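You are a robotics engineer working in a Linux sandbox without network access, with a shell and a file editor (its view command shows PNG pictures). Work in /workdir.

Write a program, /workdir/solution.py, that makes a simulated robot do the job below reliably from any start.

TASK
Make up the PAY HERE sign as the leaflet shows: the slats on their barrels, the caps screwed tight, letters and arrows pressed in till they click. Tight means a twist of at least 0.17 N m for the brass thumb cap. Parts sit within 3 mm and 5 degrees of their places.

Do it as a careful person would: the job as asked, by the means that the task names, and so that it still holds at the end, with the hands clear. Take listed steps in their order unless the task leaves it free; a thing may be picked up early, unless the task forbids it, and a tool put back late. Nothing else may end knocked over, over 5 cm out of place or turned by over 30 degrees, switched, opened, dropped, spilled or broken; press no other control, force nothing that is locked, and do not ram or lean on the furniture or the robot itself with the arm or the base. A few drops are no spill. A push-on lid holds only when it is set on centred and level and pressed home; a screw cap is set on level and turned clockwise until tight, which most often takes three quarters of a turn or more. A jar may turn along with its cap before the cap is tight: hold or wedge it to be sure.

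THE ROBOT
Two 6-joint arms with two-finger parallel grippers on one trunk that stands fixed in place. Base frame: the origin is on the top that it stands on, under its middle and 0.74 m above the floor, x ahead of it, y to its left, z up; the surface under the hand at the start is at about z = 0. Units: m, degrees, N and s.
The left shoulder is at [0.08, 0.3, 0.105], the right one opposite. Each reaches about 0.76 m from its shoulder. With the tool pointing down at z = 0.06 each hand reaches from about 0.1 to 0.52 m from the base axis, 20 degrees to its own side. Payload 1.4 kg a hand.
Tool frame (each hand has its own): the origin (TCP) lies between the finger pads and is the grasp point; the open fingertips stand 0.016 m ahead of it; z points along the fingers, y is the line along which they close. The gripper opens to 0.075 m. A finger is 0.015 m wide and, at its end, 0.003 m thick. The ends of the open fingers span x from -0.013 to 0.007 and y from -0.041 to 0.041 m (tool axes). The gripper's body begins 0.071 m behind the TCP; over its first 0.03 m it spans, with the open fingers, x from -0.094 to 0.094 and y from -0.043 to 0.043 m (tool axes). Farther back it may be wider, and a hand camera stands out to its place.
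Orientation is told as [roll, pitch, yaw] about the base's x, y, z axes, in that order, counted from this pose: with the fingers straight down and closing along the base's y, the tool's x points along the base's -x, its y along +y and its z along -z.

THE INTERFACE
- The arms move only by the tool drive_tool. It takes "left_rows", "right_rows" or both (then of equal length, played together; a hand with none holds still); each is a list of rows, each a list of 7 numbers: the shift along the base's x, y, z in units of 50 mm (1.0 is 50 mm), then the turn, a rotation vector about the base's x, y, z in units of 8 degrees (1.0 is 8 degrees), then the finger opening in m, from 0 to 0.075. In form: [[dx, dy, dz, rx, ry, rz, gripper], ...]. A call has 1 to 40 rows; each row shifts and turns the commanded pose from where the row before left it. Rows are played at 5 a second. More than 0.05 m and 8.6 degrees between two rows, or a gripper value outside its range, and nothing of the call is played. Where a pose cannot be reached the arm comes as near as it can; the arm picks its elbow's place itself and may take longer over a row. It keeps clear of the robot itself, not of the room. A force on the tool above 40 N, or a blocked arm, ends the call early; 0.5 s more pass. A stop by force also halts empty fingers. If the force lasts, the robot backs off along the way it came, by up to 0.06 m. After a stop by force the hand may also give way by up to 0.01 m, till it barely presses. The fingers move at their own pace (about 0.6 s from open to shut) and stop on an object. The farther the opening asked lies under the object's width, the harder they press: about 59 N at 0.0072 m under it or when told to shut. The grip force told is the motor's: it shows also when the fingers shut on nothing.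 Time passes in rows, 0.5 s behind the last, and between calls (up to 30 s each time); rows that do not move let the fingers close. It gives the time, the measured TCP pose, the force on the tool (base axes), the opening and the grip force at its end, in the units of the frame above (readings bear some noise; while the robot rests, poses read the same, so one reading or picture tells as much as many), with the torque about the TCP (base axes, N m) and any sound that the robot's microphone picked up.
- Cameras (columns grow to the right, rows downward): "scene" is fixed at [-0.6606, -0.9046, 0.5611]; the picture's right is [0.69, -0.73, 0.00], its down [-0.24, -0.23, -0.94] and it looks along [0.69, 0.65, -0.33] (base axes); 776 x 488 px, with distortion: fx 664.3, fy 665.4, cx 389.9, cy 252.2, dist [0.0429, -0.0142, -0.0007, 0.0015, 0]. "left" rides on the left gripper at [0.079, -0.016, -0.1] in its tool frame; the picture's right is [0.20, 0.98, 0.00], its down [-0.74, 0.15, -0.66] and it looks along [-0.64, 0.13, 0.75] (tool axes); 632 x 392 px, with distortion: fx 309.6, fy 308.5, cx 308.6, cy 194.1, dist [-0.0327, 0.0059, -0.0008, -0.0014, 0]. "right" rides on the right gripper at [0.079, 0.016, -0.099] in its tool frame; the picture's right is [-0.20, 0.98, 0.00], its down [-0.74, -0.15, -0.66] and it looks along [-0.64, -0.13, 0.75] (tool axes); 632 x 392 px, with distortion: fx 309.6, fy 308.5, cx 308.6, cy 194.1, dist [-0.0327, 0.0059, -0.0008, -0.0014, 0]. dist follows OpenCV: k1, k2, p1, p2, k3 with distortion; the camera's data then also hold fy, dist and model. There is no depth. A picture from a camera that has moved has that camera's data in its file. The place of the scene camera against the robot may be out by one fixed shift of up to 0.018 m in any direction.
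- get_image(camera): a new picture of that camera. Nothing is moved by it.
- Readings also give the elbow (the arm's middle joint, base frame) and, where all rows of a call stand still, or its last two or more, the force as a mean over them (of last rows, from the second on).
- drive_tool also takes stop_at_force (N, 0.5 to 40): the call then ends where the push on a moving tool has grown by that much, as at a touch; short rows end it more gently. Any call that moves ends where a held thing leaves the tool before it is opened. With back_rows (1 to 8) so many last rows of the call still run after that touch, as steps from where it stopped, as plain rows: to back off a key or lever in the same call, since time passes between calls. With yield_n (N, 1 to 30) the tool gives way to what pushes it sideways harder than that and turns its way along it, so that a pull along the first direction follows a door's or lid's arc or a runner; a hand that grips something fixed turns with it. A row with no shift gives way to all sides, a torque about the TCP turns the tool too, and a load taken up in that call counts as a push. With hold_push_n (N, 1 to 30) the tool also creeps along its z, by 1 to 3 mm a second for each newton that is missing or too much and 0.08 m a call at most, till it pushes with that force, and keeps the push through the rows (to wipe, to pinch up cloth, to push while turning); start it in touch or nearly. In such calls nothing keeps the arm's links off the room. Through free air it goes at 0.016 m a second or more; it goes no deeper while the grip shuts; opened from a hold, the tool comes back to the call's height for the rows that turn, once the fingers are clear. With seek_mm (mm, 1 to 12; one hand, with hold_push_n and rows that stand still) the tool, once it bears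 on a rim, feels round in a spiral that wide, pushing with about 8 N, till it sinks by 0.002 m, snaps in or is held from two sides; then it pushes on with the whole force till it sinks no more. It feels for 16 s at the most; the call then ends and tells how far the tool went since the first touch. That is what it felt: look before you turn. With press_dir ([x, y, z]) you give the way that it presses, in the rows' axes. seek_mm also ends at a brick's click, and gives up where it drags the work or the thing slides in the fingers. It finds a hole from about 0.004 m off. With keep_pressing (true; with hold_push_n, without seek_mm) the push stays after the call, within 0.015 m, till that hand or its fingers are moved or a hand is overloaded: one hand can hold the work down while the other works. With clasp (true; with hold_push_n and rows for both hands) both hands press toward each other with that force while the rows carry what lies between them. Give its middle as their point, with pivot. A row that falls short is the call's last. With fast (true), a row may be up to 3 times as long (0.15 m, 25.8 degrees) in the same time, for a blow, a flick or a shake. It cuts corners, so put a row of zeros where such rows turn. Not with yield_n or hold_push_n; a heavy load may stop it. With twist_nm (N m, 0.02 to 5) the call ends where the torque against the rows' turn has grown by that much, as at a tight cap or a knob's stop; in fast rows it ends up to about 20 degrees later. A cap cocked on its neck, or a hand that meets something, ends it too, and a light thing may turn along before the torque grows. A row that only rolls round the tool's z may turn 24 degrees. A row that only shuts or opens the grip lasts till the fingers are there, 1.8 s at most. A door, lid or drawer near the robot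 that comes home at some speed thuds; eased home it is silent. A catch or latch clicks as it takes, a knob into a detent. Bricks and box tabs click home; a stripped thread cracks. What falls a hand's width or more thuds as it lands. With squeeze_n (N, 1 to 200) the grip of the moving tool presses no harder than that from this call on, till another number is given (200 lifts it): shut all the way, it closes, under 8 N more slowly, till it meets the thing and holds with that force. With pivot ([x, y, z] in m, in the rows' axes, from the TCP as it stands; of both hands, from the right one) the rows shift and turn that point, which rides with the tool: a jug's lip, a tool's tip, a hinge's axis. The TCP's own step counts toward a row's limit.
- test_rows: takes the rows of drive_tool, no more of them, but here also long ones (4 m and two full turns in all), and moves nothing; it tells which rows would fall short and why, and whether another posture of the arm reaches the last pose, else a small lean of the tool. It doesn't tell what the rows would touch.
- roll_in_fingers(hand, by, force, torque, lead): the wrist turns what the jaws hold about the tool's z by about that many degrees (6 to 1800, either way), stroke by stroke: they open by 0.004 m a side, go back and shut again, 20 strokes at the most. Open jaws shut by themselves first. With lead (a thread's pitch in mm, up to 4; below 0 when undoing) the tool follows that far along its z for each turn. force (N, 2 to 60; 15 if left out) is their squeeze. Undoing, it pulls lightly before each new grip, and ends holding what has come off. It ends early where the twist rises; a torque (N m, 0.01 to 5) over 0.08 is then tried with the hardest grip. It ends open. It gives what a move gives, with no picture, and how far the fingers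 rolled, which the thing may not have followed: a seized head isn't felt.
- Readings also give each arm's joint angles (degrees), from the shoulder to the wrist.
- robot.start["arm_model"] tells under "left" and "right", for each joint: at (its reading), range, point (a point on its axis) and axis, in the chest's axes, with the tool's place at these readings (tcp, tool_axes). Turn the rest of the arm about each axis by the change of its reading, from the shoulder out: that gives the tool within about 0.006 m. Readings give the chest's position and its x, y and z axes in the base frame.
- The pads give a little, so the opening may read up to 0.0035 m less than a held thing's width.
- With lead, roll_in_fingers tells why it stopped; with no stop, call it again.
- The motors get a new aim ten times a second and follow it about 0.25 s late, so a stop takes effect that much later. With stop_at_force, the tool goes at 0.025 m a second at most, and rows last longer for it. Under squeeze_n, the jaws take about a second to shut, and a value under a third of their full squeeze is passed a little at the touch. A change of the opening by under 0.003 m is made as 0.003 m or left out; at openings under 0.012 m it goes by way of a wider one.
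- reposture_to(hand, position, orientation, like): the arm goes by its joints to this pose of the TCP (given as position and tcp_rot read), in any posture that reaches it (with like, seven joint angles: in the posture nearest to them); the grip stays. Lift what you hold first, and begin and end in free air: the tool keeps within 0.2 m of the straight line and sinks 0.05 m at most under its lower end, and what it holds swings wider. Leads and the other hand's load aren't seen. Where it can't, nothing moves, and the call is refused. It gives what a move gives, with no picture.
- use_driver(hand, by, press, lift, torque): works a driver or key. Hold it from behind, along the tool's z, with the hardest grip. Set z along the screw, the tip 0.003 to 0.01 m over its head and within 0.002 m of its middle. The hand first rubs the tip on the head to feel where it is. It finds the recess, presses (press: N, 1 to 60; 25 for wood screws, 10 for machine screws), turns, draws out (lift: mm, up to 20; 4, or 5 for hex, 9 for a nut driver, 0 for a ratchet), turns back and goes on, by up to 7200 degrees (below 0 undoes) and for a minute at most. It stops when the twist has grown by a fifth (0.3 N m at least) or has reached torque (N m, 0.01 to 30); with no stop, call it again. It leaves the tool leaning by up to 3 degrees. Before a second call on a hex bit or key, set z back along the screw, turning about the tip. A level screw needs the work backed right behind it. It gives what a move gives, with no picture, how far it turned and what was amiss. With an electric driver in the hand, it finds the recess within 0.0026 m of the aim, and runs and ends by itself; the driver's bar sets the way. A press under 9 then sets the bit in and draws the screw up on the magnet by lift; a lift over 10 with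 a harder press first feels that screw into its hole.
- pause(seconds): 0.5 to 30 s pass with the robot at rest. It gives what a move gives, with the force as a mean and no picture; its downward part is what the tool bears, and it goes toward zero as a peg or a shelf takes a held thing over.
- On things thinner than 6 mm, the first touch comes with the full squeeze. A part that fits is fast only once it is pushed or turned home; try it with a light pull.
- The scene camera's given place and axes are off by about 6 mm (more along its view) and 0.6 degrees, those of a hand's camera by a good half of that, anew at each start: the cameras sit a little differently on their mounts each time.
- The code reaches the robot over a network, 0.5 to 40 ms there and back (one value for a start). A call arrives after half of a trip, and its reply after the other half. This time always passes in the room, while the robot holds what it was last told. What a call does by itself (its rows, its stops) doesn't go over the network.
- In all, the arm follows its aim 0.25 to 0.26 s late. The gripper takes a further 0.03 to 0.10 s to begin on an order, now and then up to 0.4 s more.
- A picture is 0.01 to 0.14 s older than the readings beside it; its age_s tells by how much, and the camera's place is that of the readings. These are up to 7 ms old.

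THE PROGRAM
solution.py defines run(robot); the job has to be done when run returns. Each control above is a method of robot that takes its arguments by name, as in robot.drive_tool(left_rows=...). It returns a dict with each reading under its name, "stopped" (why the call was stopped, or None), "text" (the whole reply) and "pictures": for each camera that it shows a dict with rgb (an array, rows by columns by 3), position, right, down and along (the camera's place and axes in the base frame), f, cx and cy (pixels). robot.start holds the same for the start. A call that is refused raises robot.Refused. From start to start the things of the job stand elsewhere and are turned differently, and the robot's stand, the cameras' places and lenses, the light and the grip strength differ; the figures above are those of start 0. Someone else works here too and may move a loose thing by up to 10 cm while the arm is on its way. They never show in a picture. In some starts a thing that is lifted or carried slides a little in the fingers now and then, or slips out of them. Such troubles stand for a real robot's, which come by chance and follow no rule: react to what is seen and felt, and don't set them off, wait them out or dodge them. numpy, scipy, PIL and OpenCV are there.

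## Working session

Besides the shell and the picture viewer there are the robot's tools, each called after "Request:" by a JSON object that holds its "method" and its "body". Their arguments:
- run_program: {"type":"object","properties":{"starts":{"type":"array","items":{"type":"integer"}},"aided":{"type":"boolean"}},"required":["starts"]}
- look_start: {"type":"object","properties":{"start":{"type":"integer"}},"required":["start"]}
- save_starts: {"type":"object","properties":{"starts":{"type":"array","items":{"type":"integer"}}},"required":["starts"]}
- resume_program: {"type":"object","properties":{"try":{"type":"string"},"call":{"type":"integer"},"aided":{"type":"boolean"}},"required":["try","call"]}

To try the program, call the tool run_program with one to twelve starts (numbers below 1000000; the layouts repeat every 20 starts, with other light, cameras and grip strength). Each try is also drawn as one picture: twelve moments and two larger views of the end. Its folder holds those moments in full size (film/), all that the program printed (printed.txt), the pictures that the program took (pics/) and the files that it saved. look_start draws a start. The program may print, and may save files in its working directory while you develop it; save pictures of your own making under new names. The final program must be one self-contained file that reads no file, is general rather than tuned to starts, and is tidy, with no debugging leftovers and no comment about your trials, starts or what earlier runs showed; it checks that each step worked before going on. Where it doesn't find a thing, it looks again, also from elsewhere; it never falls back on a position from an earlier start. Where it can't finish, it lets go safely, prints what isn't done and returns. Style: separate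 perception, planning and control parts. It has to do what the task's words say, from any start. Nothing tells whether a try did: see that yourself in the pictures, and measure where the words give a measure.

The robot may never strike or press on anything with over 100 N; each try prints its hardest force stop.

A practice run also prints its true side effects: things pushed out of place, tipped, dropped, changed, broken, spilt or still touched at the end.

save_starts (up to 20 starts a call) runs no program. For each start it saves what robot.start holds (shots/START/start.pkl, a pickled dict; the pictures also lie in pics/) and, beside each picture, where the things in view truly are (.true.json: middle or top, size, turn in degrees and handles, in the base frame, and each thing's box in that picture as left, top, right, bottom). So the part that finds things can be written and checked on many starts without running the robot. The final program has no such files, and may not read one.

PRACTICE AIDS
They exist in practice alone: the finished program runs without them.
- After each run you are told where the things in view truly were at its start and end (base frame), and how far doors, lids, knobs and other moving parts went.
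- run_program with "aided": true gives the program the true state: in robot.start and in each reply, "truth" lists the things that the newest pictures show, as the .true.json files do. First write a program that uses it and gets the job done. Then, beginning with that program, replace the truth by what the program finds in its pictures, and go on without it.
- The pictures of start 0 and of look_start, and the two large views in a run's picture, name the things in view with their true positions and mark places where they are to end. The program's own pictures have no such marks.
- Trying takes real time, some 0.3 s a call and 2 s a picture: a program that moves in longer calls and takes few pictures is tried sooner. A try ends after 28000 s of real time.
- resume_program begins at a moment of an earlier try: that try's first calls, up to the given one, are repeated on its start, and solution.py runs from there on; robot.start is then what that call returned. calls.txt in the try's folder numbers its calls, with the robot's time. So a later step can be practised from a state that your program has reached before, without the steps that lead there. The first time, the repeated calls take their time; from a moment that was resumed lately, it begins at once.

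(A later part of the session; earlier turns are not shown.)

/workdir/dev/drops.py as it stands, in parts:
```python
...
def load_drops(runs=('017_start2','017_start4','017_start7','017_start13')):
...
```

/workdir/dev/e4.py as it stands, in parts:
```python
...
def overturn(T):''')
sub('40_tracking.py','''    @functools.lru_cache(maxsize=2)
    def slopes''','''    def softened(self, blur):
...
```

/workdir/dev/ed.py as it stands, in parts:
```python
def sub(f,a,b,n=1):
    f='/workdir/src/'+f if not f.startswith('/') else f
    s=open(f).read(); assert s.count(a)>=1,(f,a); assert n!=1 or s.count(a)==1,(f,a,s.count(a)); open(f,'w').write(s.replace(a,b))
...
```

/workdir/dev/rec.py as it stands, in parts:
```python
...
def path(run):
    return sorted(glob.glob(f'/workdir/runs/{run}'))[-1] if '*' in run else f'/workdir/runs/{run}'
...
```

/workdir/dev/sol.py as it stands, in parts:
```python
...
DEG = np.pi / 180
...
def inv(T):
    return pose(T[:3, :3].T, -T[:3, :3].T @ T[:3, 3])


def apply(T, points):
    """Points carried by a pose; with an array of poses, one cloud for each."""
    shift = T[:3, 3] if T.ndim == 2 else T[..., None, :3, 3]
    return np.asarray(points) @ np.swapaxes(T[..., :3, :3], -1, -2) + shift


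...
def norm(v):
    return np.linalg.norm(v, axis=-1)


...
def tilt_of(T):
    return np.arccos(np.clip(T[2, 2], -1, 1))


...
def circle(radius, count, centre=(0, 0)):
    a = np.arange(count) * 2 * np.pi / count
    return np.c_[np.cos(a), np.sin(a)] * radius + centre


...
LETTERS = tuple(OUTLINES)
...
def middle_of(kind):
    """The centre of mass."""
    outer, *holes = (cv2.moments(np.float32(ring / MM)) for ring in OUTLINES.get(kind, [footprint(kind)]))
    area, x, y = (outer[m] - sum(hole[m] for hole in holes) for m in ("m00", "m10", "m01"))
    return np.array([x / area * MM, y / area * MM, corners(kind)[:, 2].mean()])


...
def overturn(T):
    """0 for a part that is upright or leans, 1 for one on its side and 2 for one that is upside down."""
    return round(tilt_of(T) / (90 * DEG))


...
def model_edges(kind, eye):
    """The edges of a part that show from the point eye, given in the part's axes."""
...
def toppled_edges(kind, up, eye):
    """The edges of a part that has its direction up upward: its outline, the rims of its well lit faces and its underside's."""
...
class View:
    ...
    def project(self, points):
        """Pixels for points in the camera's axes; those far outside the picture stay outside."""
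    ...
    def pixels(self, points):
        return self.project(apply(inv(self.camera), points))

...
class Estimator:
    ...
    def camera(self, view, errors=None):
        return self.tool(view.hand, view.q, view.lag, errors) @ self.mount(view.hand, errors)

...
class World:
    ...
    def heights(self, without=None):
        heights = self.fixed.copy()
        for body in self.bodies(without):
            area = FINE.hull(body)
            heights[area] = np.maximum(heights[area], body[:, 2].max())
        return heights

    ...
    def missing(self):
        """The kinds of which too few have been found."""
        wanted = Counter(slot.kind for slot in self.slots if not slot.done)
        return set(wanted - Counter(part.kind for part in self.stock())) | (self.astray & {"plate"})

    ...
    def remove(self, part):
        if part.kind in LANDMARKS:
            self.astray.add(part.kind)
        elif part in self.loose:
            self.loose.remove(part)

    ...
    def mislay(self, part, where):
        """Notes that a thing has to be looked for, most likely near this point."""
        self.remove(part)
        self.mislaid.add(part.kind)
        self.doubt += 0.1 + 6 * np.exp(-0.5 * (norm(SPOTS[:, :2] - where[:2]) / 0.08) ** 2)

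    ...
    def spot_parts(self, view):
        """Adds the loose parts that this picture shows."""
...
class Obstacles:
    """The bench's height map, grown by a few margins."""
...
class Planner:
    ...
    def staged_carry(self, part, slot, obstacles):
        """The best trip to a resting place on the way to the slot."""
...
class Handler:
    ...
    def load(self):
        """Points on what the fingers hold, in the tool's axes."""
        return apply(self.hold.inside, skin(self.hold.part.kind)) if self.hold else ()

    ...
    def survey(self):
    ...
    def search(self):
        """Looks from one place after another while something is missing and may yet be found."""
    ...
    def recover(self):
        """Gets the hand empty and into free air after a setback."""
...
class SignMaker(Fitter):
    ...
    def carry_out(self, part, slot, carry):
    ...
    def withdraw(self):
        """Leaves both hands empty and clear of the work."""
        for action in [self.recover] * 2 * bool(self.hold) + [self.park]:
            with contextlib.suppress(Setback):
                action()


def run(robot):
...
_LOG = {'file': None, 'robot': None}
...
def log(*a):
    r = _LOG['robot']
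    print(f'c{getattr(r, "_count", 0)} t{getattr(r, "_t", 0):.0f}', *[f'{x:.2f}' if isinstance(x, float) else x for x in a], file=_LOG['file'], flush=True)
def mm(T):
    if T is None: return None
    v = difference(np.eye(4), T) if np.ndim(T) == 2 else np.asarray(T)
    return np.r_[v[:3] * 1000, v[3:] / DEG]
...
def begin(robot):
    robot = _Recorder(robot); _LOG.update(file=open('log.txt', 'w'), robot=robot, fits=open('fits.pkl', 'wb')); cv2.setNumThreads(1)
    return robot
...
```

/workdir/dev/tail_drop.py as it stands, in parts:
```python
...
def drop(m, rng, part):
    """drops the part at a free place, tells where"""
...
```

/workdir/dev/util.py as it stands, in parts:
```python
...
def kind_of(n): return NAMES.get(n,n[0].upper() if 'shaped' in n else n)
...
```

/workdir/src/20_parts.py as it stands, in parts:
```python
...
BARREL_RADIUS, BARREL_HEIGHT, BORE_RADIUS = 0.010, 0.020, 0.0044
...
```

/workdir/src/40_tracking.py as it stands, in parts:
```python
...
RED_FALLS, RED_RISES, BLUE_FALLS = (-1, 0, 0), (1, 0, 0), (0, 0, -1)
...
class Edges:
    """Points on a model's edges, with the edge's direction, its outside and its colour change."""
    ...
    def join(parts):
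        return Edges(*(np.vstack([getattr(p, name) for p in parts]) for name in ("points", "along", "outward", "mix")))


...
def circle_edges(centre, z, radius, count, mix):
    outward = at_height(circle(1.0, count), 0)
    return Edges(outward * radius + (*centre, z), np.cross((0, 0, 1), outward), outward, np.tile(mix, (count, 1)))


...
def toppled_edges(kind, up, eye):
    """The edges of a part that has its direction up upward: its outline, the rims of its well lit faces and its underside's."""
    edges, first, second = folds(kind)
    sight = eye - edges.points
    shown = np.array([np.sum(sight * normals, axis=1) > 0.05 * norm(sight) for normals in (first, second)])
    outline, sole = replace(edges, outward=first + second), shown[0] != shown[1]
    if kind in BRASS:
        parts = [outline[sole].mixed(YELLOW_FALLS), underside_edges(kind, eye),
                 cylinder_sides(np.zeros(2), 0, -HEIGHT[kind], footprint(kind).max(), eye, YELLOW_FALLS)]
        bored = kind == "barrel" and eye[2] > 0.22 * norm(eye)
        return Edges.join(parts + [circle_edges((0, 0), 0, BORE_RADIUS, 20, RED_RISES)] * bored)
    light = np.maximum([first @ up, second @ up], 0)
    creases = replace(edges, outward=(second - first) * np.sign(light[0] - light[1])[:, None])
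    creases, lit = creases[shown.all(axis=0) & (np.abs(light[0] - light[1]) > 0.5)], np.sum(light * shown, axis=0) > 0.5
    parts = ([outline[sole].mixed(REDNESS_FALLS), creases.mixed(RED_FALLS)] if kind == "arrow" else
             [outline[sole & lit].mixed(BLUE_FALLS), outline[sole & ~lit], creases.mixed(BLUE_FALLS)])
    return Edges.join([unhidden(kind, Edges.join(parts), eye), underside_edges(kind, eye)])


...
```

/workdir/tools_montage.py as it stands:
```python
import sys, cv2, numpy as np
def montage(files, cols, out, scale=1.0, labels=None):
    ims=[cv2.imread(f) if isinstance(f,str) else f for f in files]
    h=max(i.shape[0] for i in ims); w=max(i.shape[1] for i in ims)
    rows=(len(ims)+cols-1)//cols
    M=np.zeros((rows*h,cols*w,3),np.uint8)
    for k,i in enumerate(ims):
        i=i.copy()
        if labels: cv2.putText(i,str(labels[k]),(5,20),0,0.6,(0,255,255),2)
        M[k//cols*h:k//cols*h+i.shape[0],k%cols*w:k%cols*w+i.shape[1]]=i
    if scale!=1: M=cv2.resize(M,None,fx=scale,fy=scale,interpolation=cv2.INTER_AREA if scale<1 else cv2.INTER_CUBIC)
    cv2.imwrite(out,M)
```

```bash
cd /workdir/dev; cat drops.py; echo ------; cat t20.py; echo -----; cat t23.py; echo -----; cat tail_drop.py; echo ----; cat tail_log.py tail_rec.py; echo ----; cat ../build.py; cat t5.py
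```

```text
import pickle,sys
from rec import *
from sol import *
def load_drops(runs=('017_start2','017_start4','017_start7','017_start13')):
    out=[]
    for run in runs:
        f=open(path(run)+'/views.pkl','rb'); L={}
        while True:
            try: x=pickle.load(f); L[x[0]]=x
            except EOFError: break
        for i,(n,k,r) in enumerate(records(run,False)):
            if i in L:
                c,kind,gid,tr,cam,mount,white,op,floor=L[i]; p=r['pictures'][k['camera']]; p['rgb']=cv2.imdecode(p['png'],1)
                v=View(k['camera'],p,op); v.camera,v.mount,v.white=cam,mount,white
                out.append(dict(run=run,c=c,kind=kind,gid=gid,tr=tr,view=v,floor=floor,all=r.get('truth')))
    for d in out:   # the truth of another view of the same drop, if this one has none
        same=[e['tr'] for e in out if e['gid']==d['gid'] and e['run']==d['run'] and e['tr'] and e['kind']==d['kind']]
        if same and not d['tr']: d['tr']=same[-1]
    return [d for d in out if d['tr'] and d['tr']['centre'][2]>-0.01 and d['view'].shows(d['view'].cover(),apply(inv(d['view'].camera),[d['tr']['centre']]))[0]]
if __name__=='__main__':
    sys.path.insert(0,'/workdir'); from tools_montage import montage
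    D=[d for d in load_drops() if d['tr'] and eval(sys.argv[1])]; ims=[];lab=[]
    for d in D:
        v=d['view']; c=np.array(d['tr']['centre']); u=v.pixels(c); s=310*0.036/norm(c-v.camera[:3,3])
        M=np.array([[s/80,0,u[0]-s],[0,s/80,u[1]-s]]); im=cv2.warpAffine(v.rgb[...,::-1],M,(160,160),flags=cv2.WARP_INVERSE_MAP|cv2.INTER_CUBIC)
        ims.append(np.ascontiguousarray(im[::-1,::-1])); lab.append(f"{d['run'][9:]}c{d['c']} {d['kind'][:3]} {d['tr']['tilt']}")
    montage(ims,10,'/workdir/tmp/a.png',labels=lab,scale=1); print(len(ims))
------
from drops import *
import sol,time,copy
sol._LOG['file']=open('/dev/null','w')
def blurred(view,sigma):
    v=copy.copy(view); v.rgb=cv2.GaussianBlur(view.rgb,(0,0),sigma); return v
def stance_guesses(view,kind,point,floor,cover,count=6):
    px=view.focal[0]/norm(point-view.camera[:3,3])*0.001
    soft=blurred(view,1.2*px); out=[]
    for S in stances(kind):
        scored=[]
        for yaw in np.arange(0,360 if kind!='barrel' else 180,12 if kind in LETTERS or overturn(S)==1 else 400)*DEG:
            T=flat(0,0,floor,yaw)@S
            z=apply(T,middle_of(kind))[2]
            T=moved(T,view.ground(view.pixels(point),z)[0]*(1,1,0))
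            steps=np.arange(-7,8)*0.002
            cands=moved(np.broadcast_to(T,(225,4,4)),at_height(np.array(list(itertools.product(steps,steps))),0))
            X,s=best_match(soft,functools.partial(toppled_edges,kind,T[2,:3]),inv(view.camera)@cands,cover,soft=4/px)
            scored.append((s,view.camera@X))
        out+=scored
    out.sort(key=lambda x:-x[0]); return out[:count]
def refine(view,kind,T,cover):
    ef=functools.partial(toppled_edges,kind,T[2,:3]); mid=pose(T[:3,:3].T,middle_of(kind)); L=T@mid
    start,s=best_match(view,ef,inv(view.camera)@jiggled(L,0.0024,0.0006,np.arange(-8,9,2)*DEG)@inv(mid),cover)
    lever=adjoint(mid)*spread(5,3,4,8)
    fit=fit_edges(view,ef,start,lever@lever.T,cover,(5,3,2,1.5))
    return (view.camera@fit.X,fit,s) if fit else (T,None,0)
if __name__=='__main__':
    sys.path.insert(0,'/workdir'); from tools_montage import montage
    D=[d for d in load_drops() if eval(sys.argv[1])]; ims=[];lab=[]; rng=np.random.default_rng(0); t0=time.time()
    for d in D:
        v=d['view']; c=np.array(d['tr']['centre']); cover=v.cover(); k=d['kind']
        G=stance_guesses(v,k,c+np.r_[rng.uniform(-.003,.003,2),0],d['floor'][0],cover)
        R=sorted([refine(v,k,T,cover) for s,T in G],key=lambda r:-quality(r[1])); T,fit,s=R[0]
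        u=v.pixels(c); s=310*0.038/norm(c-v.camera[:3,3])
        M=np.array([[s/80,0,u[0]-s],[0,s/80,u[1]-s]]); im=cv2.warpAffine(v.rgb[...,::-1],M,(160,160),flags=cv2.WARP_INVERSE_MAP|cv2.INTER_CUBIC)
        X=inv(v.camera)@T
        for p in v.project(apply(X,toppled_edges(k,T[2,:3],inv(X)[:3,3]).points)): cv2.circle(im,tuple(np.round((p-u+s)*80/s).astype(int)),1,(255,0,255),-1)
        ims.append(np.ascontiguousarray(im[::-1,::-1])); lab.append(f"{d['tr']['tilt']}/{tilt_of(T)/DEG:.0f} {quality(fit)*100:.0f} {fit.found*100:.0f}")
    montage(ims,10,'/workdir/tmp/a.png',labels=lab,scale=1); print(len(ims),(time.time()-t0)/len(ims))
-----
from t20 import *
def flipped(kind,T):
    return T@pose((rx if kind=='E' else ry)(np.pi),(0,0,corners(kind)[:,2].min()))
def ev(view,kind,T,cover):
    X=inv(view.camera)@T; e=underside_edges(kind,inv(X)[:3,3])
    if len(e): e=e[view.shows(cover,apply(X,e.points))]
    if len(e)<4: return None
    pix,nor=view.trace(e,X); _,s=edge_search(view,pix,nor,e.mix,1.5)
    b=np.median(norm(view.sample(view.colours(2),pix)))*150*0.5
    return len(e),round(float(np.percentile(s,30)/b*100),1),round(float(np.median(s)/b*100),1)
if __name__=='__main__':
  F=pickle.load(open('../tmp/dropfits.pkl','rb')); D=load_drops()
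  for d,(T,q) in zip(D,F):
    k=d['kind']; v=d['view']
    if k in('barrel','P','R') or q<0.6: continue
    print(d['run'][9:],d['c'],k,d['tr']['tilt'],round(tilt_of(T)/DEG),*[str(ev(v,k,S,v.cover())).replace(' ','') for S in (T,flipped(k,T))])
  res=[]
  for s in range(20,30):
    run=f'016_start{s}'; meas={int(l.split()[0][1:]) for l in open(path(run)+'/log.txt') if ' measured ' in l}
    f=open(path(run)+'/fits.pkl','rb'); F={}
    while True:
        try: c,k,X=pickle.load(f)
        except EOFError: break
        if c in meas and k in LETTERS+('cap',) and k not in 'PR': F[c]=(k,X)
    for i,(n,kw,r) in enumerate(records(run,False)):
        if n=='drive_tool': op={h:r[h+'_width'] for h in HANDS}
        if i in F:
            h=kw['camera']; p=r['pictures'][h]; p['rgb']=cv2.imdecode(p['png'],1); v=View(h,p,op[h]); k,X=F[i]
            e=ev(v,k,flipped(k,v.camera@X),v.cover())
            if e: res.append((e[1],e[2],run[-2:],i,k))
  res.sort(reverse=True); print(len(res),res[:20],file=sys.stderr)
-----


def kind_of(name):
    for word, kind in (("barrel", "barrel"), ("cap", "cap"), ("arrow", "arrow"), ("oak", "oak"), ("walnut", "walnut")):
        if word in name: return kind
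    return name[0].upper() if "shaped" in name else None
def drop(m, rng, part):
    """drops the part at a free place, tells where"""
    w, pl = m.world, m.planner
    slot = next(s for s in w.slots if s.kind == part.kind)
    ob = Obstacles(w.heights(without=part)); natural = rng.random() < 0.4
    G = [g for g in rough_grasps(part.kind) if g.square]
    cost = np.array([pl.taking_cost(h, part.pose[None], G, ob)[0] - (0 if natural else np.array([abs(g.tilt) for g in G]) / (4 * DEG)) for h in HANDS])
    s, k = np.unravel_index(np.argmin(cost), cost.shape); g = G[k]
    m.use(HANDS[s]); m.pinch(part, slot, g); m.arm.draw_up(LIFT)
    ob = Obstacles(w.heights()); best = (-1, None)
    for _ in range(1500):
        x, y = rng.uniform(0.14, 0.45), rng.uniform(-0.45, 0.45); fl = w.floor(x, y)[0]
        r = max([r for r in (0.02, 0.03, 0.04, 0.05, 0.06) if all(ob.room(at_height(circle(q, 24, (x, y)), fl), ob.NEAR) > -0.002 for q in np.arange(0, r + .001, 0.01))], default=0)
        tilt = rng.uniform(-25, 25) * DEG if natural else -np.sign(g.tilt + 1e-3) * rng.uniform(40, 60) * DEG
        T = pose(rz(rng.uniform(0, 7)) @ ry(-tilt) @ DOWN, (x, y, fl + (0.1 if natural else rng.uniform(0.055, 0.075))))
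        if r > best[0] and pl.allows(m.arm.hand, T[None], g.opening, ob, ob.NEAR, 0.01)[0]: best = (r, T)
    m.travel(best[1]); m.hold = None; m.arm.grip(min(0.075, g.width + 0.025)); m.arm.drive([], hold=8)
    log('DROP', part.kind, 'natural' if natural else 'turned', best[0], mm(best[1])[:3])
    return best[1][:3, 3]
def viewpoint(m, rng, at, height, tilt):
    ob = Obstacles(m.world.heights())
    for _ in range(300):
        T = pose(rz(rng.uniform(0, 7)) @ ry(-tilt * DEG) @ DOWN, at + (0, 0, height))
        if height > 0.1: T = moved(T, np.r_[rng.uniform(-0.08, 0.08, 2), 0])
        if m.planner.allows(m.arm.hand, T[None], 0.045, ob, ob.NEAR, 0.008)[0]: return T
def run(robot):
    robot = begin(robot)
    m = SignMaker(robot); m.survey(); w = m.world
    rng = np.random.default_rng(int(abs(robot.start['left_ft_force'][0]) * 1e3 + robot.start['left_position'][2] * 1e4))
    out = open('views.pkl', 'wb'); last = {}
    get = robot.get_image
    class Spy:
        def __getattr__(s, n):
            def call(**k):
                last['r'] = getattr(robot, n)(**k); return last['r']
            return call
    for a in m.arms.values(): a.robot = Spy()
    brass = [p for p in w.loose if p.kind in BRASS]; letters = [p for p in w.loose if p.kind in LETTERS]
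    rng.shuffle(brass); rng.shuffle(letters)
    for part in letters[:6] + sorted(brass, key=lambda p: p.kind != 'cap')[:3] + [p for p in brass if p.kind == 'barrel'][:2]:
        try:
            at = drop(m, rng, part); ghost = Part(part.kind, flat(*at[:2], w.floor(*at[:2])[0] + 0.045)); w.loose.append(ghost)
            for height, tilt in ((0.16, 0), (0.075, 0), (0.07, 32), (0.07, -32), (0.05, 10)):
                T = viewpoint(m, rng, np.r_[ghost.pose[:2, 3], w.floor(*ghost.pose[:2, 3])[0] + 0.012], height, tilt)
                if T is None: continue
                m.travel(T, 0.045); view = m.look()
                tr = [t for t in last['r'].get('truth') or [] if kind_of(t['name']) == part.kind and norm(np.array(t['centre'][:2]) - ghost.pose[:2, 3]) < 0.09]
                tr = min(tr, key=lambda t: norm(np.array(t['centre'][:2]) - ghost.pose[:2, 3]), default=None)
                if tr: ghost.pose = flat(*tr['centre'][:2], w.floor(*tr['centre'][:2])[0] + 0.04)
                log('  VIEW', height, tilt, tr and (np.round(np.array(tr['centre']) * 1000), tr['yaw'], tr['tilt']))
                _pickle.dump((robot._count, part.kind, id(ghost), tr, view.camera, view.mount, view.white, view.opening, w.floor(*ghost.pose[:2, 3])), out); out.flush()
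            ghost.pose = raised(ghost.pose, -0.005)
        except Setback as e:
            log('SETBACK', e)
            with contextlib.suppress(Setback): m.recover()
    for v in w.last_view.values(): v.rgb = v.rgb[:1]
    _pickle.dump({'fixed': w.fixed, 'poses': w.estimator.poses}, open('world.pkl', 'wb'))
    log('END')
----

np.set_printoptions(precision=1, suppress=True, linewidth=200)
_LOG = {'file': None, 'robot': None}
def said(r):
    keep=[l for l in r['text'].splitlines() if not l.startswith(('t:','left_','right_','chest','stops so','left joints','right joints','truth'))]
    return ' | '.join(keep)+(' STOP '+str(r['stopped']) if r['stopped'] else '')
def log(*a):
    r = _LOG['robot']
    print(f'c{getattr(r, "_count", 0)} t{getattr(r, "_t", 0):.0f}', *[f'{x:.2f}' if isinstance(x, float) else x for x in a], file=_LOG['file'], flush=True)
def mm(T):
    if T is None: return None
    v = difference(np.eye(4), T) if np.ndim(T) == 2 else np.asarray(T)
    return np.r_[v[:3] * 1000, v[3:] / DEG]
def log_fit(view, kind, X):
    if _LOG.get('fits'):
        import pickle
        pickle.dump((getattr(_LOG['robot'], '_count', 0), kind, X), _LOG['fits']); _LOG['fits'].flush()
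def begin(robot):
    robot = _Recorder(robot); _LOG.update(file=open('log.txt', 'w'), robot=robot, fits=open('fits.pkl', 'wb')); cv2.setNumThreads(1)
    return robot
def checkpoint(worker, name):
    log('STEP', name)

import pickle as _pickle
class _Recorder:
    def __init__(self, robot):
        self._robot, self.start, self.Refused = robot, robot.start, robot.Refused
        self._file = open('rec.pkl', 'wb'); self._count = 0; self._t = 0
        self._save('start', {}, robot.start)
    def _save(self, name, kwargs, reply):
        slim = dict(reply)
        slim['pictures'] = {c: {**{k: v for k, v in p.items() if k != 'rgb'},
                                'png': cv2.imencode('.png', np.ascontiguousarray(p['rgb']), [cv2.IMWRITE_PNG_COMPRESSION, 1])[1]}
                            for c, p in (reply.get('pictures') or {}).items()}
        _pickle.dump((name, kwargs, slim), self._file); self._file.flush()
    def __getattr__(self, name):
        def call(**kwargs):
            reply = getattr(self._robot, name)(**kwargs)
            self._count += 1; self._t = reply.get('t', getattr(self, '_t', 0))
            self._save(name, kwargs, reply)
            return reply
        return call
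----
import glob,sys,re
src=''.join(open(f).read() for f in sorted(glob.glob('/workdir/src/[0-9]*.py')))
open('/workdir/dev/sol.py','w').write(src+open('/workdir/dev/tail_rec.py').read()+open('/workdir/dev/tail_log.py').read())
if len(sys.argv)>1 and sys.argv[1]=='final':
    open('/workdir/solution.py','w').write(''.join(l for l in src.splitlines(True) if not l.rstrip().endswith('#D')).rstrip()+'\n')
from util import *
import time,pickle,sol
sol._LOG['file']=open('/dev/null','w')
for s in eval(sys.argv[1]):
    V=[v for v in load_views(f'{"007" if s<10 else "011"}_start{s}')]; w=World(); t=time.time(); w.set_out(V); G=gauge(w,s); line=f'{s} {time.time()-t:.0f}s plate {yaw_of(w.estimator.poses["plate"])/DEG:.0f}'
    pickle.dump(w,open(f'../tmp/w{s}.pkl','wb'))
    for k,n in NEEDED.items():
        if k in SLATS: continue
        P=[p for p in w.loose if p.kind==k]; line+=f' | {k}'+(f' **{len(P)}/{n}**' if len(P)!=n else '')
        for p in P:
            T=G@p.pose; c=apply(T,(0,0,-HEIGHT[k]/2)); tr=[t for t in truth(s) if kind_of(t['name'])==k and norm(t['centre'][:2]-c[:2])<0.02]
            line+=f' {p.quality:.2f}'+((f'({norm(tr[0]["centre"]-c)*1000:.0f}'+(f',{wrap(yaw_of(T)-tr[0]["yaw"]*DEG)/DEG:.0f}°' if k in LETTERS else '')+(f',t{tilt_of(T)/DEG:.0f}/{tr[0]["tilt"]}' if k in LEANING or tilt_of(T)>0.1 else '')+')') if tr else (f'@{c[:2]}' if len(P)!=n else '(?)'))
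    print(line,flush=True)
```

```bash
cd /workdir; python3 build.py; cd dev; (python3 t5.py "range(20)" > ../tmp/t5.out 2>&1 &); cat mock.py; cat rec.py; cat util.py
```

```text
"""ideal robot, stubbed perception: catches slips in the control code and shows routes"""
from util import *
import pickle,time,sol
class Mock:
    def __init__(s,start):
        s.start=start; s._count=0; s.r={k:v for k,v in start.items() if k!='pictures'}; s.T={}; s.t=0; s.turned=0
        for h in HANDS:
            a,b,c=np.array(start[h+'_tcp_rot'])*DEG; s.T[h]=pose(rz(c)@ry(b)@rx(a)@DOWN,start[h+'_position'])
    def drive_tool(s,**k):
        s._count+=1; h='left' if 'left_rows' in k else 'right'; rows=k[h+'_rows']; assert 1<=len(rows)<=40; s.t+=0.2*len(rows)+0.5
        for r in (rows[:2] if 'twist_nm' in k and s.turned>=5 else rows):
            assert norm(np.array(r[:3]))<=1.001 and norm(np.array(r[3:6]))<=1.07 and 0<=r[6]<=0.075
            s.T[h]=pose(turn(np.array(r[3:6])*8*DEG)@s.T[h][:3,:3],s.T[h][:3,3]+np.array(r[:3])*.05)
        r=dict(s.r,stopped=None,text='',t=s.t)
        r[h+'_position']=s.T[h][:3,3]; r[h+'_tcp_rot']=Rotation.from_matrix(s.T[h][:3,:3]@DOWN).as_euler('xyz',degrees=True); r[h+'_width']=max(rows[-1][6],s.width)
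        r[h+'_moment']=[0,0,0.4 if s.turned>=6 else 0]
        s.r=dict(r)
        if 'hold_push_n' in k: r['heard']='snap'
        if 'twist_nm' in k:
            s.turned+=1
            if s.turned>=6: r['stopped']='torque'
        return r
for n in eval(sys.argv[1]):
    run=f'{"007" if n<10 else "011"}_start{n}'; V=load_views(run); t0=time.time()
    R=Mock(next(records(run))[2]); R.width=0; sol._LOG.update(file=open(f'../tmp/mock{n}.txt','w'),robot=R); M=SignMaker(R)
    w=pickle.load(open(f'../tmp/w{n}.pkl','rb')); M.world=w; M.planner=Planner(w)
    for a in M.arms.values(): a.estimator=w.estimator; a.swing(mirrored(a.hand,PARKED))
    M.survey=lambda:None; sol.checkpoint=lambda *a:None
    def look():
        v=w.last_view[M.arm.hand]; v.camera=M.arm.pose@v.mount; R.t+=1.4; return v
    M.look=look; w.find_again=lambda v,p:True; sol.in_fingers=lambda v,k,a,b,f:(a,False)
    def spot(v): w.doubt*=1-0.85*clearness(v,v.camera,v.cover(grow=15))
    w.spot_parts=spot
    pinch=M.pinch
    def p2(part,slot,g): R.width=g.width; R.turned=0; pinch(part,slot,g)
    M.pinch=p2
    rel=M.release
    def r3(T): R.width=0; rel(T)
    M.release=r3
    hgt=M.height
    M.height=lambda:(0.004 if M.hold.part.kind=='cap' else hgt())
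    route=M.planner.route
    def r2(hand,a,b,opening,load=()):
        way=route(hand,a,b,opening,load); ob=Obstacles(w.heights()); pts=np.vstack([gripper_points(hand,round(opening,2)),*load]); Q=[a]+way
        q=np.vstack([np.linspace(x,y,40) for x,y in zip(Q,Q[1:])]); room=ob.room(apply(w.estimator.tool(hand,q,0),pts),ob.TIGHT); br=body_room(hand,q,opening,load)
        if room.min()<0.002 or br.min()<min(0.002,br[0],br[-1])-0.001:
            print('  route',n,hand,f'room {room.min()*1000:.0f} at {room.argmin()}/{len(q)} body {br.min()*1000:.0f} at {br.argmin()}',[np.round(x/DEG).astype(int).tolist() for x in Q])
        return way
    M.planner.route=r2
    try: M.make_sign(); M.withdraw()
    except Exception: import traceback; print(traceback.format_exc()[-300:])
    L=open(f'../tmp/mock{n}.txt').read().splitlines()
    print(n,f'cpu {time.time()-t0:.0f}s sim {R.t:.0f}s calls {R._count}','undone',[s.kind for s in w.slots if not s.done],'plans',sum('PLAN' in l for l in L),'search',sum('SEARCH' in l for l in L),[l for l in L if 'SETBACK' in l][:4],flush=True)
import pickle,cv2,glob,numpy as np
def path(run):
    return sorted(glob.glob(f'/workdir/runs/{run}'))[-1] if '*' in run else f'/workdir/runs/{run}'
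def records(run,pictures=True):
    f=open(path(run)+'/rec.pkl','rb')
    while True:
        try: name,kw,reply=pickle.load(f)
        except Exception: return
        if pictures:
            for p in reply['pictures'].values(): p['rgb']=cv2.imdecode(p['png'],1)
        yield name,kw,reply
class Done(BaseException): pass
class Replay:
    class Refused(Exception): pass
    def __init__(s,run):
        s.it=records(run); s.start=next(s.it)[2]; s._count=0; s._t=0
    def __getattr__(s,name):
        def call(**k):
            try: n,kw,r=next(s.it)
            except StopIteration: raise Done('end of record')
            s._count+=1
            if n!=name or k.get('camera')!=kw.get('camera'): raise Done(f'call {s._count}: {name} but recorded {n}')
            return r
        return call
import sys,json; sys.path.insert(0,'/workdir')
from sol import *
from rec import *
from tools_montage import montage
np.set_printoptions(precision=2,suppress=True,linewidth=220)
def load_views(run):
    est=Estimator(); out=[]; R=None
    class Rb: pass
    for i,(n,k,r) in enumerate(records(run)):
        if n=='start':
            rb=Rb(); rb.start=r; arms={h:Arm(rb,h,est) for h in HANDS}
        elif 'left_position' in r:
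            for h in HANDS:
                if h+'_rows' in k or k.get('hand')==h: arms[h].note(r)
        if n=='get_image' and k['camera'] in HANDS:
            a=arms[k['camera']]; v=View(a.hand,r['pictures'][a.hand],a.opening,a.lag); a.q=v.q; v.call=i; out.append(v)
    return out
def overlay(view,items,scale=2,mask=None):
    im=cv2.resize(view.rgb[...,::-1].copy(),None,fx=scale,fy=scale,interpolation=cv2.INTER_CUBIC)
    for kind,X,*c in items:
        e=model_edges(kind,inv(X)[:3,3]) if kind else finger_edges(inv(X)[:3,3],view.opening)
        for p in view.project(apply(X,e.points)):
            if abs(p).max()<2000: cv2.circle(im,tuple(np.round(((p+0.5)*scale-0.5)*16).astype(int)),12,c[0] if c else (255,0,255),-1,cv2.LINE_AA,4)
    return im[::-1,::-1].copy()
def truth(start):
    out=[]
    for f in glob.glob(f'/workdir/shots/{start%20}/pics/*.true.json'):
        for t in json.load(open(f))['things']:
            if not any(np.allclose(t['centre'],o['centre'],atol=0.002) for o in out): out.append(t)
    return out
def cal_views(s):
    import pickle
    V=load_views(f'007_start{s}')
    for v,(c,m,w) in zip(V,pickle.load(open(f'/workdir/tmp/cams{s}.pkl','rb'))): v.camera,v.mount,v.white=c,m,w
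    return V,pickle.load(open(f'/workdir/tmp/obs{s}.pkl','rb'))[2]
NAMES={'brass barrel':'barrel','brass thumb cap':'cap','red arrow':'arrow','oak slat':'oak','walnut slat':'walnut'}
def kind_of(n): return NAMES.get(n,n[0].upper() if 'shaped' in n else n)
def gauge(w,s):
    T={kind_of(t['name']):t for t in truth(s)}; a=np.array([complex(*w.estimator.poses[k][:2,3]) for k in SLATS]); b=np.array([complex(*T[k]['centre'][:2]) for k in SLATS])
    f=(b[1]-b[0])/(a[1]-a[0]); f/=abs(f); o=b.mean()-f*a.mean(); return flat(o.real,o.imag,0,np.angle(f))
NEEDED=Counter(s.kind for s in World().slots)
```

```bash
cd /workdir/dev; cat > t26.py <<'E'
from drops import *
import sol,time
from util import kind_of
sol._LOG['file']=open('../tmp/t26.log','w')
sys.path.insert(0,'/workdir'); from tools_montage import montage
D=[d for d in load_drops() if eval(sys.argv[1])]; ims=[];lab=[]; t0=time.time(); W={}; stat=Counter()
def tile(v,c,T,k):
    u=v.pixels(c); s=310*0.038/norm(c-v.camera[:3,3])
    M=np.array([[s/80,0,u[0]-s],[0,s/80,u[1]-s]]); im=cv2.warpAffine(v.rgb[...,::-1],M,(160,160),flags=cv2.WARP_INVERSE_MAP|cv2.INTER_CUBIC)
    if T is not None:
        X=inv(v.camera)@T; e=toppled_edges(k,T[2,:3],inv(X)[:3,3]) if overturn(T) else model_edges(k,inv(X)[:3,3])
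        for p in v.project(apply(X,e.points)): cv2.circle(im,tuple(np.round((p-u+s)*80/s).astype(int)),1,(255,0,255),-1)
    return np.ascontiguousarray(im[::-1,::-1])
for d in D:
    if d['run'] not in W: W[d['run']]=pickle.load(open(path(d['run'])+'/world.pkl','rb'))
    w=World(); w.fixed=W[d['run']]['fixed']; w.estimator.poses=dict(W[d['run']]['poses']); w.astray=set(); k=d['kind']; w.mislaid={k}
    v=d['view']; c=np.array(d['tr']['centre']); t=time.time(); w.spot_parts(v); t=time.time()-t
    near=[p for p in w.loose if norm(apply(p.pose,middle_of(p.kind))[:2]-c[:2])<0.016]
    p=near[0] if near else None; tt=d['tr']['tilt']
    ok=p and p.kind==k and (abs(tilt_of(p.pose)/DEG-tt)<14 or k=='barrel' and abs(180-tilt_of(p.pose)/DEG-tt)<14)
    stat[('ok' if ok else 'wrong' if p else 'none', round(tt/90))]+=1
    junk=[q for q in w.loose if q is not p and overturn(q.pose)]
    if not ok: ims.append(tile(v,c,p and p.pose,p and p.kind)); lab.append(f"{d['run'][9:]}c{d['c']} {k[:3]}{tt:.0f}>"+(f"{p.kind[:2]}{tilt_of(p.pose)/DEG:.0f} {p.quality*100:.0f}" if p else ''))
    for q in junk:
        cc=apply(q.pose,middle_of(q.kind)); tr=[t for t in d['all'] or [] if norm(np.array(t['centre'][:2])-cc[:2])<0.018]
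        if tr and kind_of(tr[0]['name'])==q.kind and abs(tr[0]['tilt']-tilt_of(q.pose)/DEG)<14: continue
        stat['junk']+=1; ims.append(tile(v,cc,q.pose,q.kind)); lab.append(f"J{d['run'][9:]}c{d['c']} {q.kind[:2]}{tilt_of(q.pose)/DEG:.0f} {q.quality*100:.0f}")
print(sorted(stat.items(),key=str),(time.time()-t0)/len(D))
if ims: montage(ims[:80],10,'/workdir/tmp/a.png',labels=lab,scale=1)
E
time python3 t26.py True; cat ../tmp/t5.out | cut -c1-260
```

```text
0 9s plate -90 | barrel 0.95(1) 0.93(1) 0.95(1) 0.81(1) | cap 0.95(2) 0.88(1) 0.85(1) 0.81(1) | arrow 0.94(3,-1°) 0.95(0,0°) | P 0.97(?) | A 1.00(?) | Y 1.00(1,-1°,t17/16) | H 0.99(0,0°) | E 0.95(2,-1°) 0.96(?) | R 0.99(3,-0°)
1 11s plate -90 | barrel 0.97(1) 0.94(0) 0.94(1) 0.94(1) | cap 0.98(1) 0.96(1) 0.98(4) 0.91(1) | arrow 0.95(2,0°) 0.95(1,0°) | P 1.00(1,-1°) | A 1.00(2,0°,t15/15) | Y 1.00(1,-0°,t0/0) | H 0.99(2,-0°) | E 0.97(?) 0.96(?) | R 0.99(?)
2 15s plate -90 | barrel 0.97(0) 0.97(2) 0.98(1) 0.94(1) | cap 0.98(1) 0.99(1) 0.96(4) 0.99(3) | arrow 0.94(?) 0.85(3,-0°) | P 0.99(2,1°) | A 0.99(2,1°,t15/15) | Y 1.00(?) | H 0.99(1,-0°) | E 0.97(?) 0.96(1,-0°) | R 1.00(1,-0°)
3 17s plate -90 | barrel 0.97(0) 0.94(1) 0.95(?) 0.93(1) | cap 0.86(0) 0.97(1) 0.91(1) 0.93(1) | arrow 0.93(1,-1°) 0.98(1,-1°) | P 0.99(4,0°) | A 1.00(1,1°,t15/15) | Y 1.00(4,-1°,t17/16) | H 1.00(4,180°) | E 0.98(?) 0.97(2,-0°) | R 0.98(?)
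4 18s plate -90 | barrel 0.95(3) 0.96(1) 0.97(2) 0.97(2) | cap 0.97(1) 0.98(1) 0.99(0) 0.88(0) | arrow 0.88(1,-0°) 0.93(2,-0°) | P 0.99(1,1°) | A 1.00(1,1°,t16/15) | Y 1.00(1,-1°,t17/16) | H 0.99(1,180°) | E 0.95(?) 0.97(?) | R 1.00(?)
5 17s plate -90 | barrel 0.84(2) 0.98(1) 0.99(1) 0.96(1) | cap 0.95(1) 0.97(1) 0.99(1) 0.94(1) | arrow 0.71(1,-0°) 0.84(2,-1°) | P 0.99(2,0°) | A 1.00(1,-0°,t0/0) | Y 1.00(1,-0°,t17/16) | H 0.99(1,180°) | E 0.97(?) 0.97(?) | R 0.99(?)
6 16s plate -90 | barrel 0.93(1) 0.98(0) 0.93(2) 0.97(1) | cap 0.95(1) 0.96(2) 0.88(3) 0.99(0) | arrow 0.97(0,-0°) 0.93(1,1°) | P 0.99(2,0°) | A 0.98(1,1°,t15/15) | Y 1.00(2,-0°,t15/16) | H 0.99(1,180°) | E 0.97(?) 0.96(?) | R 0.98(?)
7 18s plate -90 | barrel 0.97(0) 0.96(0) 0.96(4) 0.99(1) | cap 0.99(2) 0.98(1) 0.97(1) 0.98(1) | arrow 0.97(1,-0°) 0.97(2,-0°) | P 1.00(2,0°) | A 1.00(?) | Y 1.00(1,-0°,t0/0) | H 0.99(1,0°) | E 0.97(2,0°) 0.97(?) | R 0.99(?)Traceback (most recent call last):
  File "/workdir/dev/t26.py", line 17, in <module>
    v=d['view']; c=np.array(d['tr']['centre']); t=time.time(); w.spot_parts(v); t=time.time()-t
                                                               ~~~~~~~~~~~~^^^
  File "/workdir/dev/sol.py", line 1714, in spot_parts
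    part = self.identify(view, point, kinds, cover, self.missing() & self.mislaid)
  File "/workdir/dev/sol.py", line 1694, in identify
    options += [(kind, *self.in_any_stance(view, kind, view.pixels(point), cover)) for kind in toppled & set(kinds)]
                        ~~~~~~~~~~~~~~~~~~^^^^^^^^^^^^^^^^^^^^^^^^^^^^^^^^^^^^^^^
  File "/workdir/dev/sol.py", line 1670, in in_any_stance
    for guess in stance_guesses(view, kind, pixel, floor, cover) for give in (1, 5)]
                 ~~~~~~~~~~~~~~^^^^^^^^^^^^^^^^^^^^^^^^^^^^^^^^^
  File "/workdir/dev/sol.py", line 1242, in stance_guesses
    matches.append(best_match(soft, functools.partial(toppled_edges, kind, stance[2, :3]), poses, cover, 4 / per_mm))
                   ~~~~~~~~~~^^^^^^^^^^^^^^^^^^^^^^^^^^^^^^^^^^^^^^^^^^^^^^^^^^^^^^^^^^^^^^^^^^^^^^^^^^^^^^^^^^^^^^^
  File "/workdir/dev/sol.py", line 778, in best_match
    edges = edges_from(inv(candidates[len(candidates) // 2])[:3, 3])
  File "/workdir/dev/sol.py", line 568, in toppled_edges
    return Edges.join(parts + [circle_edges((0, 0), 0, BORE_RADIUS, 20, RED_RISES)] * bored)
                              ~~~~~~~~~~~~~~~~~~~~~~~~~~~~~~~~~~~~~~~~~~~~~~~~~~~~~~^~~~~~~
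TypeError: can't multiply sequence by non-int of type 'numpy.bool'

real	1m51.013s
user	1m32.323s
sys	0m0.413s
```

```bash
cd /workdir/dev; python3 - <<'E'
from ed import *
sub('40_tracking','''        bored = kind == "barrel" and eye[2] > 0.22 * norm(eye)
        return Edges.join(parts + [circle_edges((0, 0), 0, BORE_RADIUS, 20, RED_RISES)] * bored)
''','''        if kind == "barrel" and eye[2] > 0.22 * norm(eye):
            parts.append(circle_edges((0, 0), 0, BORE_RADIUS, 20, RED_RISES))
        return Edges.join(parts)
''')
E
cat ed.py; cd ..; python3 build.py; cd dev; time python3 t26.py True; tail -n +9 ../tmp/t5.out | grep -o '^[0-9]* \|| [A-Za-z]* \*\*[^|]*' | tr '\n' ' '
```

```text
def sub(f,a,b,n=1):
    f='/workdir/src/'+f if not f.startswith('/') else f
    s=open(f).read(); assert s.count(a)>=1,(f,a); assert n!=1 or s.count(a)==1,(f,a,s.count(a)); open(f,'w').write(s.replace(a,b))
def between(f,a,b,new):
    f='/workdir/src/'+f; s=open(f).read(); i=s.index(a); j=s.index(b,i) if b else len(s); open(f,'w').write(s[:i]+new+s[j:])
8  9  | A **0/1**  10  11  12  13  14  15  16  17  | arrow **1/2** 0.95(2,-1°)  Traceback (most recent call last):
  File "<stdin>", line 2, in <module>
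  File "/workdir/dev/ed.py", line 3, in sub
    s=open(f).read(); assert s.count(a)>=1,(f,a); assert n!=1 or s.count(a)==1,(f,a,s.count(a)); open(f,'w').write(s.replace(a,b))
      ~~~~^^^
FileNotFoundError: [Errno 2] No such file or directory: '/workdir/src/40_tracking'
Traceback (most recent call last):
  File "/workdir/dev/t26.py", line 17, in <module>
    v=d['view']; c=np.array(d['tr']['centre']); t=time.time(); w.spot_parts(v); t=time.time()-t
                                                               ~~~~~~~~~~~~^^^
  File "/workdir/dev/sol.py", line 1714, in spot_parts
    part = self.identify(view, point, kinds, cover, self.missing() & self.mislaid)
  File "/workdir/dev/sol.py", line 1694, in identify
    options += [(kind, *self.in_any_stance(view, kind, view.pixels(point), cover)) for kind in toppled & set(kinds)]
                        ~~~~~~~~~~~~~~~~~~^^^^^^^^^^^^^^^^^^^^^^^^^^^^^^^^^^^^^^^
  File "/workdir/dev/sol.py", line 1670, in in_any_stance
    for guess in stance_guesses(view, kind, pixel, floor, cover) for give in (1, 5)]
                 ~~~~~~~~~~~~~~^^^^^^^^^^^^^^^^^^^^^^^^^^^^^^^^^
  File "/workdir/dev/sol.py", line 1242, in stance_guesses
    matches.append(best_match(soft, functools.partial(toppled_edges, kind, stance[2, :3]), poses, cover, 4 / per_mm))
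                   ~~~~~~~~~~^^^^^^^^^^^^^^^^^^^^^^^^^^^^^^^^^^^^^^^^^^^^^^^^^^^^^^^^^^^^^^^^^^^^^^^^^^^^^^^^^^^^^^^
  File "/workdir/dev/sol.py", line 778, in best_match
    edges = edges_from(inv(candidates[len(candidates) // 2])[:3, 3])
  File "/workdir/dev/sol.py", line 568, in toppled_edges
    return Edges.join(parts + [circle_edges((0, 0), 0, BORE_RADIUS, 20, RED_RISES)] * bored)
                              ~~~~~~~~~~~~~~~~~~~~~~~~~~~~~~~~~~~~~~~~~~~~~~~~~~~~~~^~~~~~~
TypeError: can't multiply sequence by non-int of type 'numpy.bool'

real	1m52.696s
user	1m31.919s
sys	0m0.567s
```

```bash
cd /workdir/dev; python3 - <<'E'
from ed import *
sub('40_tracking.py','''        bored = kind == "barrel" and eye[2] > 0.22 * norm(eye)
        return Edges.join(parts + [circle_edges((0, 0), 0, BORE_RADIUS, 20, RED_RISES)] * bored)
''','''        if kind == "barrel" and eye[2] > 0.22 * norm(eye):
            parts.append(circle_edges((0, 0), 0, BORE_RADIUS, 20, RED_RISES))
        return Edges.join(parts)
''')
E
cd ..; python3 build.py; cd dev; (python3 t26.py "d['run'] in ('017_start2','017_start4')" > ../tmp/o1.txt 2>&1; cp ../tmp/a.png ../tmp/a1.png) & sed 's/tmp\/a.png/tmp\/a2.png/' t26.py > t26b.py;  python3 t26b.py "d['run'] not in ('017_start2','017_start4')"; wait; cat ../tmp/o1.txt
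```

```text
[('junk', 1), (('none', 0), 1), (('none', 1), 10), (('ok', 0), 7), (('ok', 1), 25), (('ok', 2), 18), (('wrong', 2), 2)] 4.632435102311391
[(('none', 2), 1), (('ok', 0), 7), (('ok', 1), 15), (('ok', 2), 24), (('wrong', 2), 2)] 3.1406591279166087
```

View /workdir/tmp/a1.png

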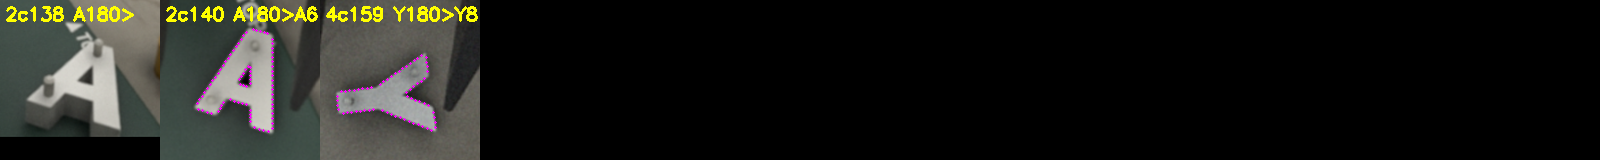

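View /workdir/tmp/a2.png

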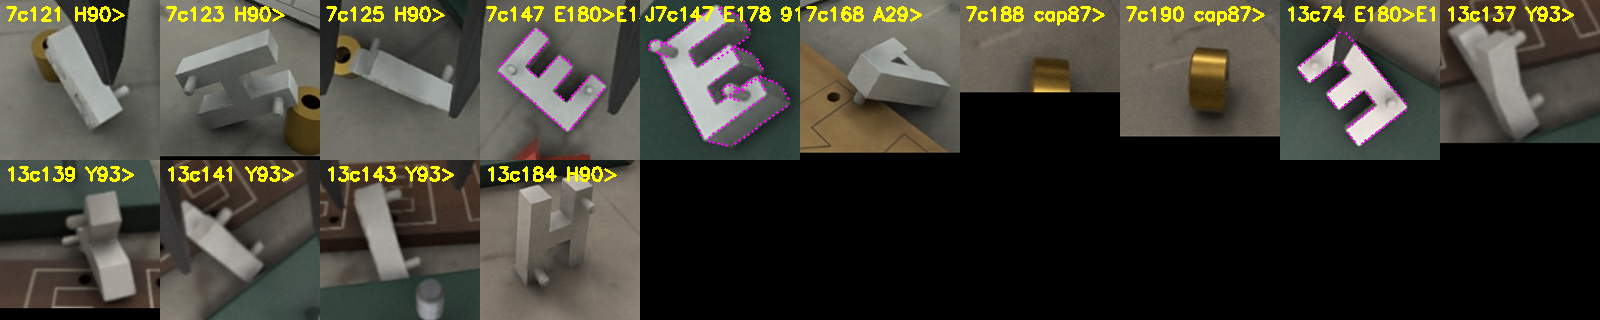

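```bash
cd /workdir/dev; tail -n 3 ../tmp/t5.out | cut -c1-100; (python3 mock.py "[0,11,15]" > ../tmp/o1.txt 2>&1 &) ; python3 mock.py "[3,17,19]" 2>&1 | cut -c1-300; sleep 20; cut -c1-300 ../tmp/o1.txt
```

```text
17 22s plate -90 | barrel 0.94(1) 0.98(4) 0.96(4) 0.97(2) | cap 0.98(2) 0.98(1) 0.98(2) 0.91(2) | ar
18 9s plate -90 | barrel 0.96(1) 0.98(1) 0.97(1) 0.96(1) | cap 0.98(1) 0.98(0) 0.98(?) 0.93(2) | arr
19 9s plate -90 | barrel 0.94(0) 0.87(0) 0.96(1) 0.89(1) | cap 0.94(1) 0.82(1) 0.89(2) 0.83(1) | arr
3 cpu 48s sim 1327s calls 480 undone [] plans 25 search 0 []
  route 17 left room 2 at 20/80 body 103 at 28 [[-16, 26, 89, 46, -1, -17], [-26, 6, 96, 77, -1, 48], [-41, 23, 80, 74, -1, 48]]
17 cpu 87s sim 1460s calls 460 undone ['arrow', 'H', 'E', 'R', 'E'] plans 20 search 61 []
19 cpu 61s sim 1520s calls 627 undone [] plans 25 search 0 ['c328 t0 SETBACK the cap does not get tight']
0 cpu 52s sim 1505s calls 688 undone [] plans 24 search 0 []
11 cpu 72s sim 1248s calls 469 undone [] plans 25 search 0 []
15 cpu 74s sim 1547s calls 655 undone [] plans 26 search 0 ['c313 t0 SETBACK the cap does not get tight']
```

```bash
cd /workdir/dev; python3 - <<'E'
s=open('tail_drop.py').read()
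s=s[:s.index('def viewpoint')].replace('natural = rng.random() < 0.4','natural = False')
s+='''def run(robot):
    robot = begin(robot)
    m = SignMaker(robot); m.survey(); w = m.world
    rng = np.random.default_rng(int(abs(robot.start['left_ft_force'][0]) * 1e3 + robot.start['left_position'][2] * 1e4))
    letters = [p for p in w.loose if p.kind in LETTERS]; rng.shuffle(letters)
    chosen = [p for p in w.loose if p.kind == 'barrel'][:2] + [p for p in w.loose if p.kind == 'cap'][:2] + letters[:2]
    for part in chosen:
        try:
            at = drop(m, rng, part); w.mislay(part, at)
        except Setback as e:
            log('SETBACK in drop', e)
            with contextlib.suppress(Setback): m.recover()
            continue
        troubled = False; slot = next(s for s in w.slots if s.kind == part.kind)
        for _ in range(7):
            try:
                if troubled: m.recover(); troubled = False
                m.search()
                down = [p for p in w.loose if overturn(p.pose) and p.kind == part.kind]
                log('STATE missing', w.missing(), [(p.kind, round(tilt_of(p.pose) / DEG), round(p.quality, 2)) for p in w.loose if p.kind == part.kind])
                if not down: break
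                p = down[0]; c = m.planner.staged_carry(p, slot, Obstacles(w.heights(without=p)))
                if not np.isfinite(c.cost): log('NO PLAN'); break
                log('PLAN', p.kind, mm(p.pose)[:3], 'slot', 0, c.hand, 'cost', c.cost, 'STAGED', 'tilt', c.grasp.tilt / DEG, 'w', c.grasp.width * 1000, 'TURN', tilt_of(p.pose) / DEG, tilt_of(c.grasp.laid) / DEG)
                m.carry_out(p, slot, c)
            except Setback as e:
                log('SETBACK', e); troubled = True
        if troubled:
            with contextlib.suppress(Setback): m.recover()
        if w.missing(): log('LOST', w.missing()); w.slots.remove(slot); w.doubt[:] = 0
    m.withdraw()
    log('END')
'''
open('tail_topple.py','w').write(s)
E
cat sol.py tail_topple.py > ../solution.py
```

```text
(no output)
```

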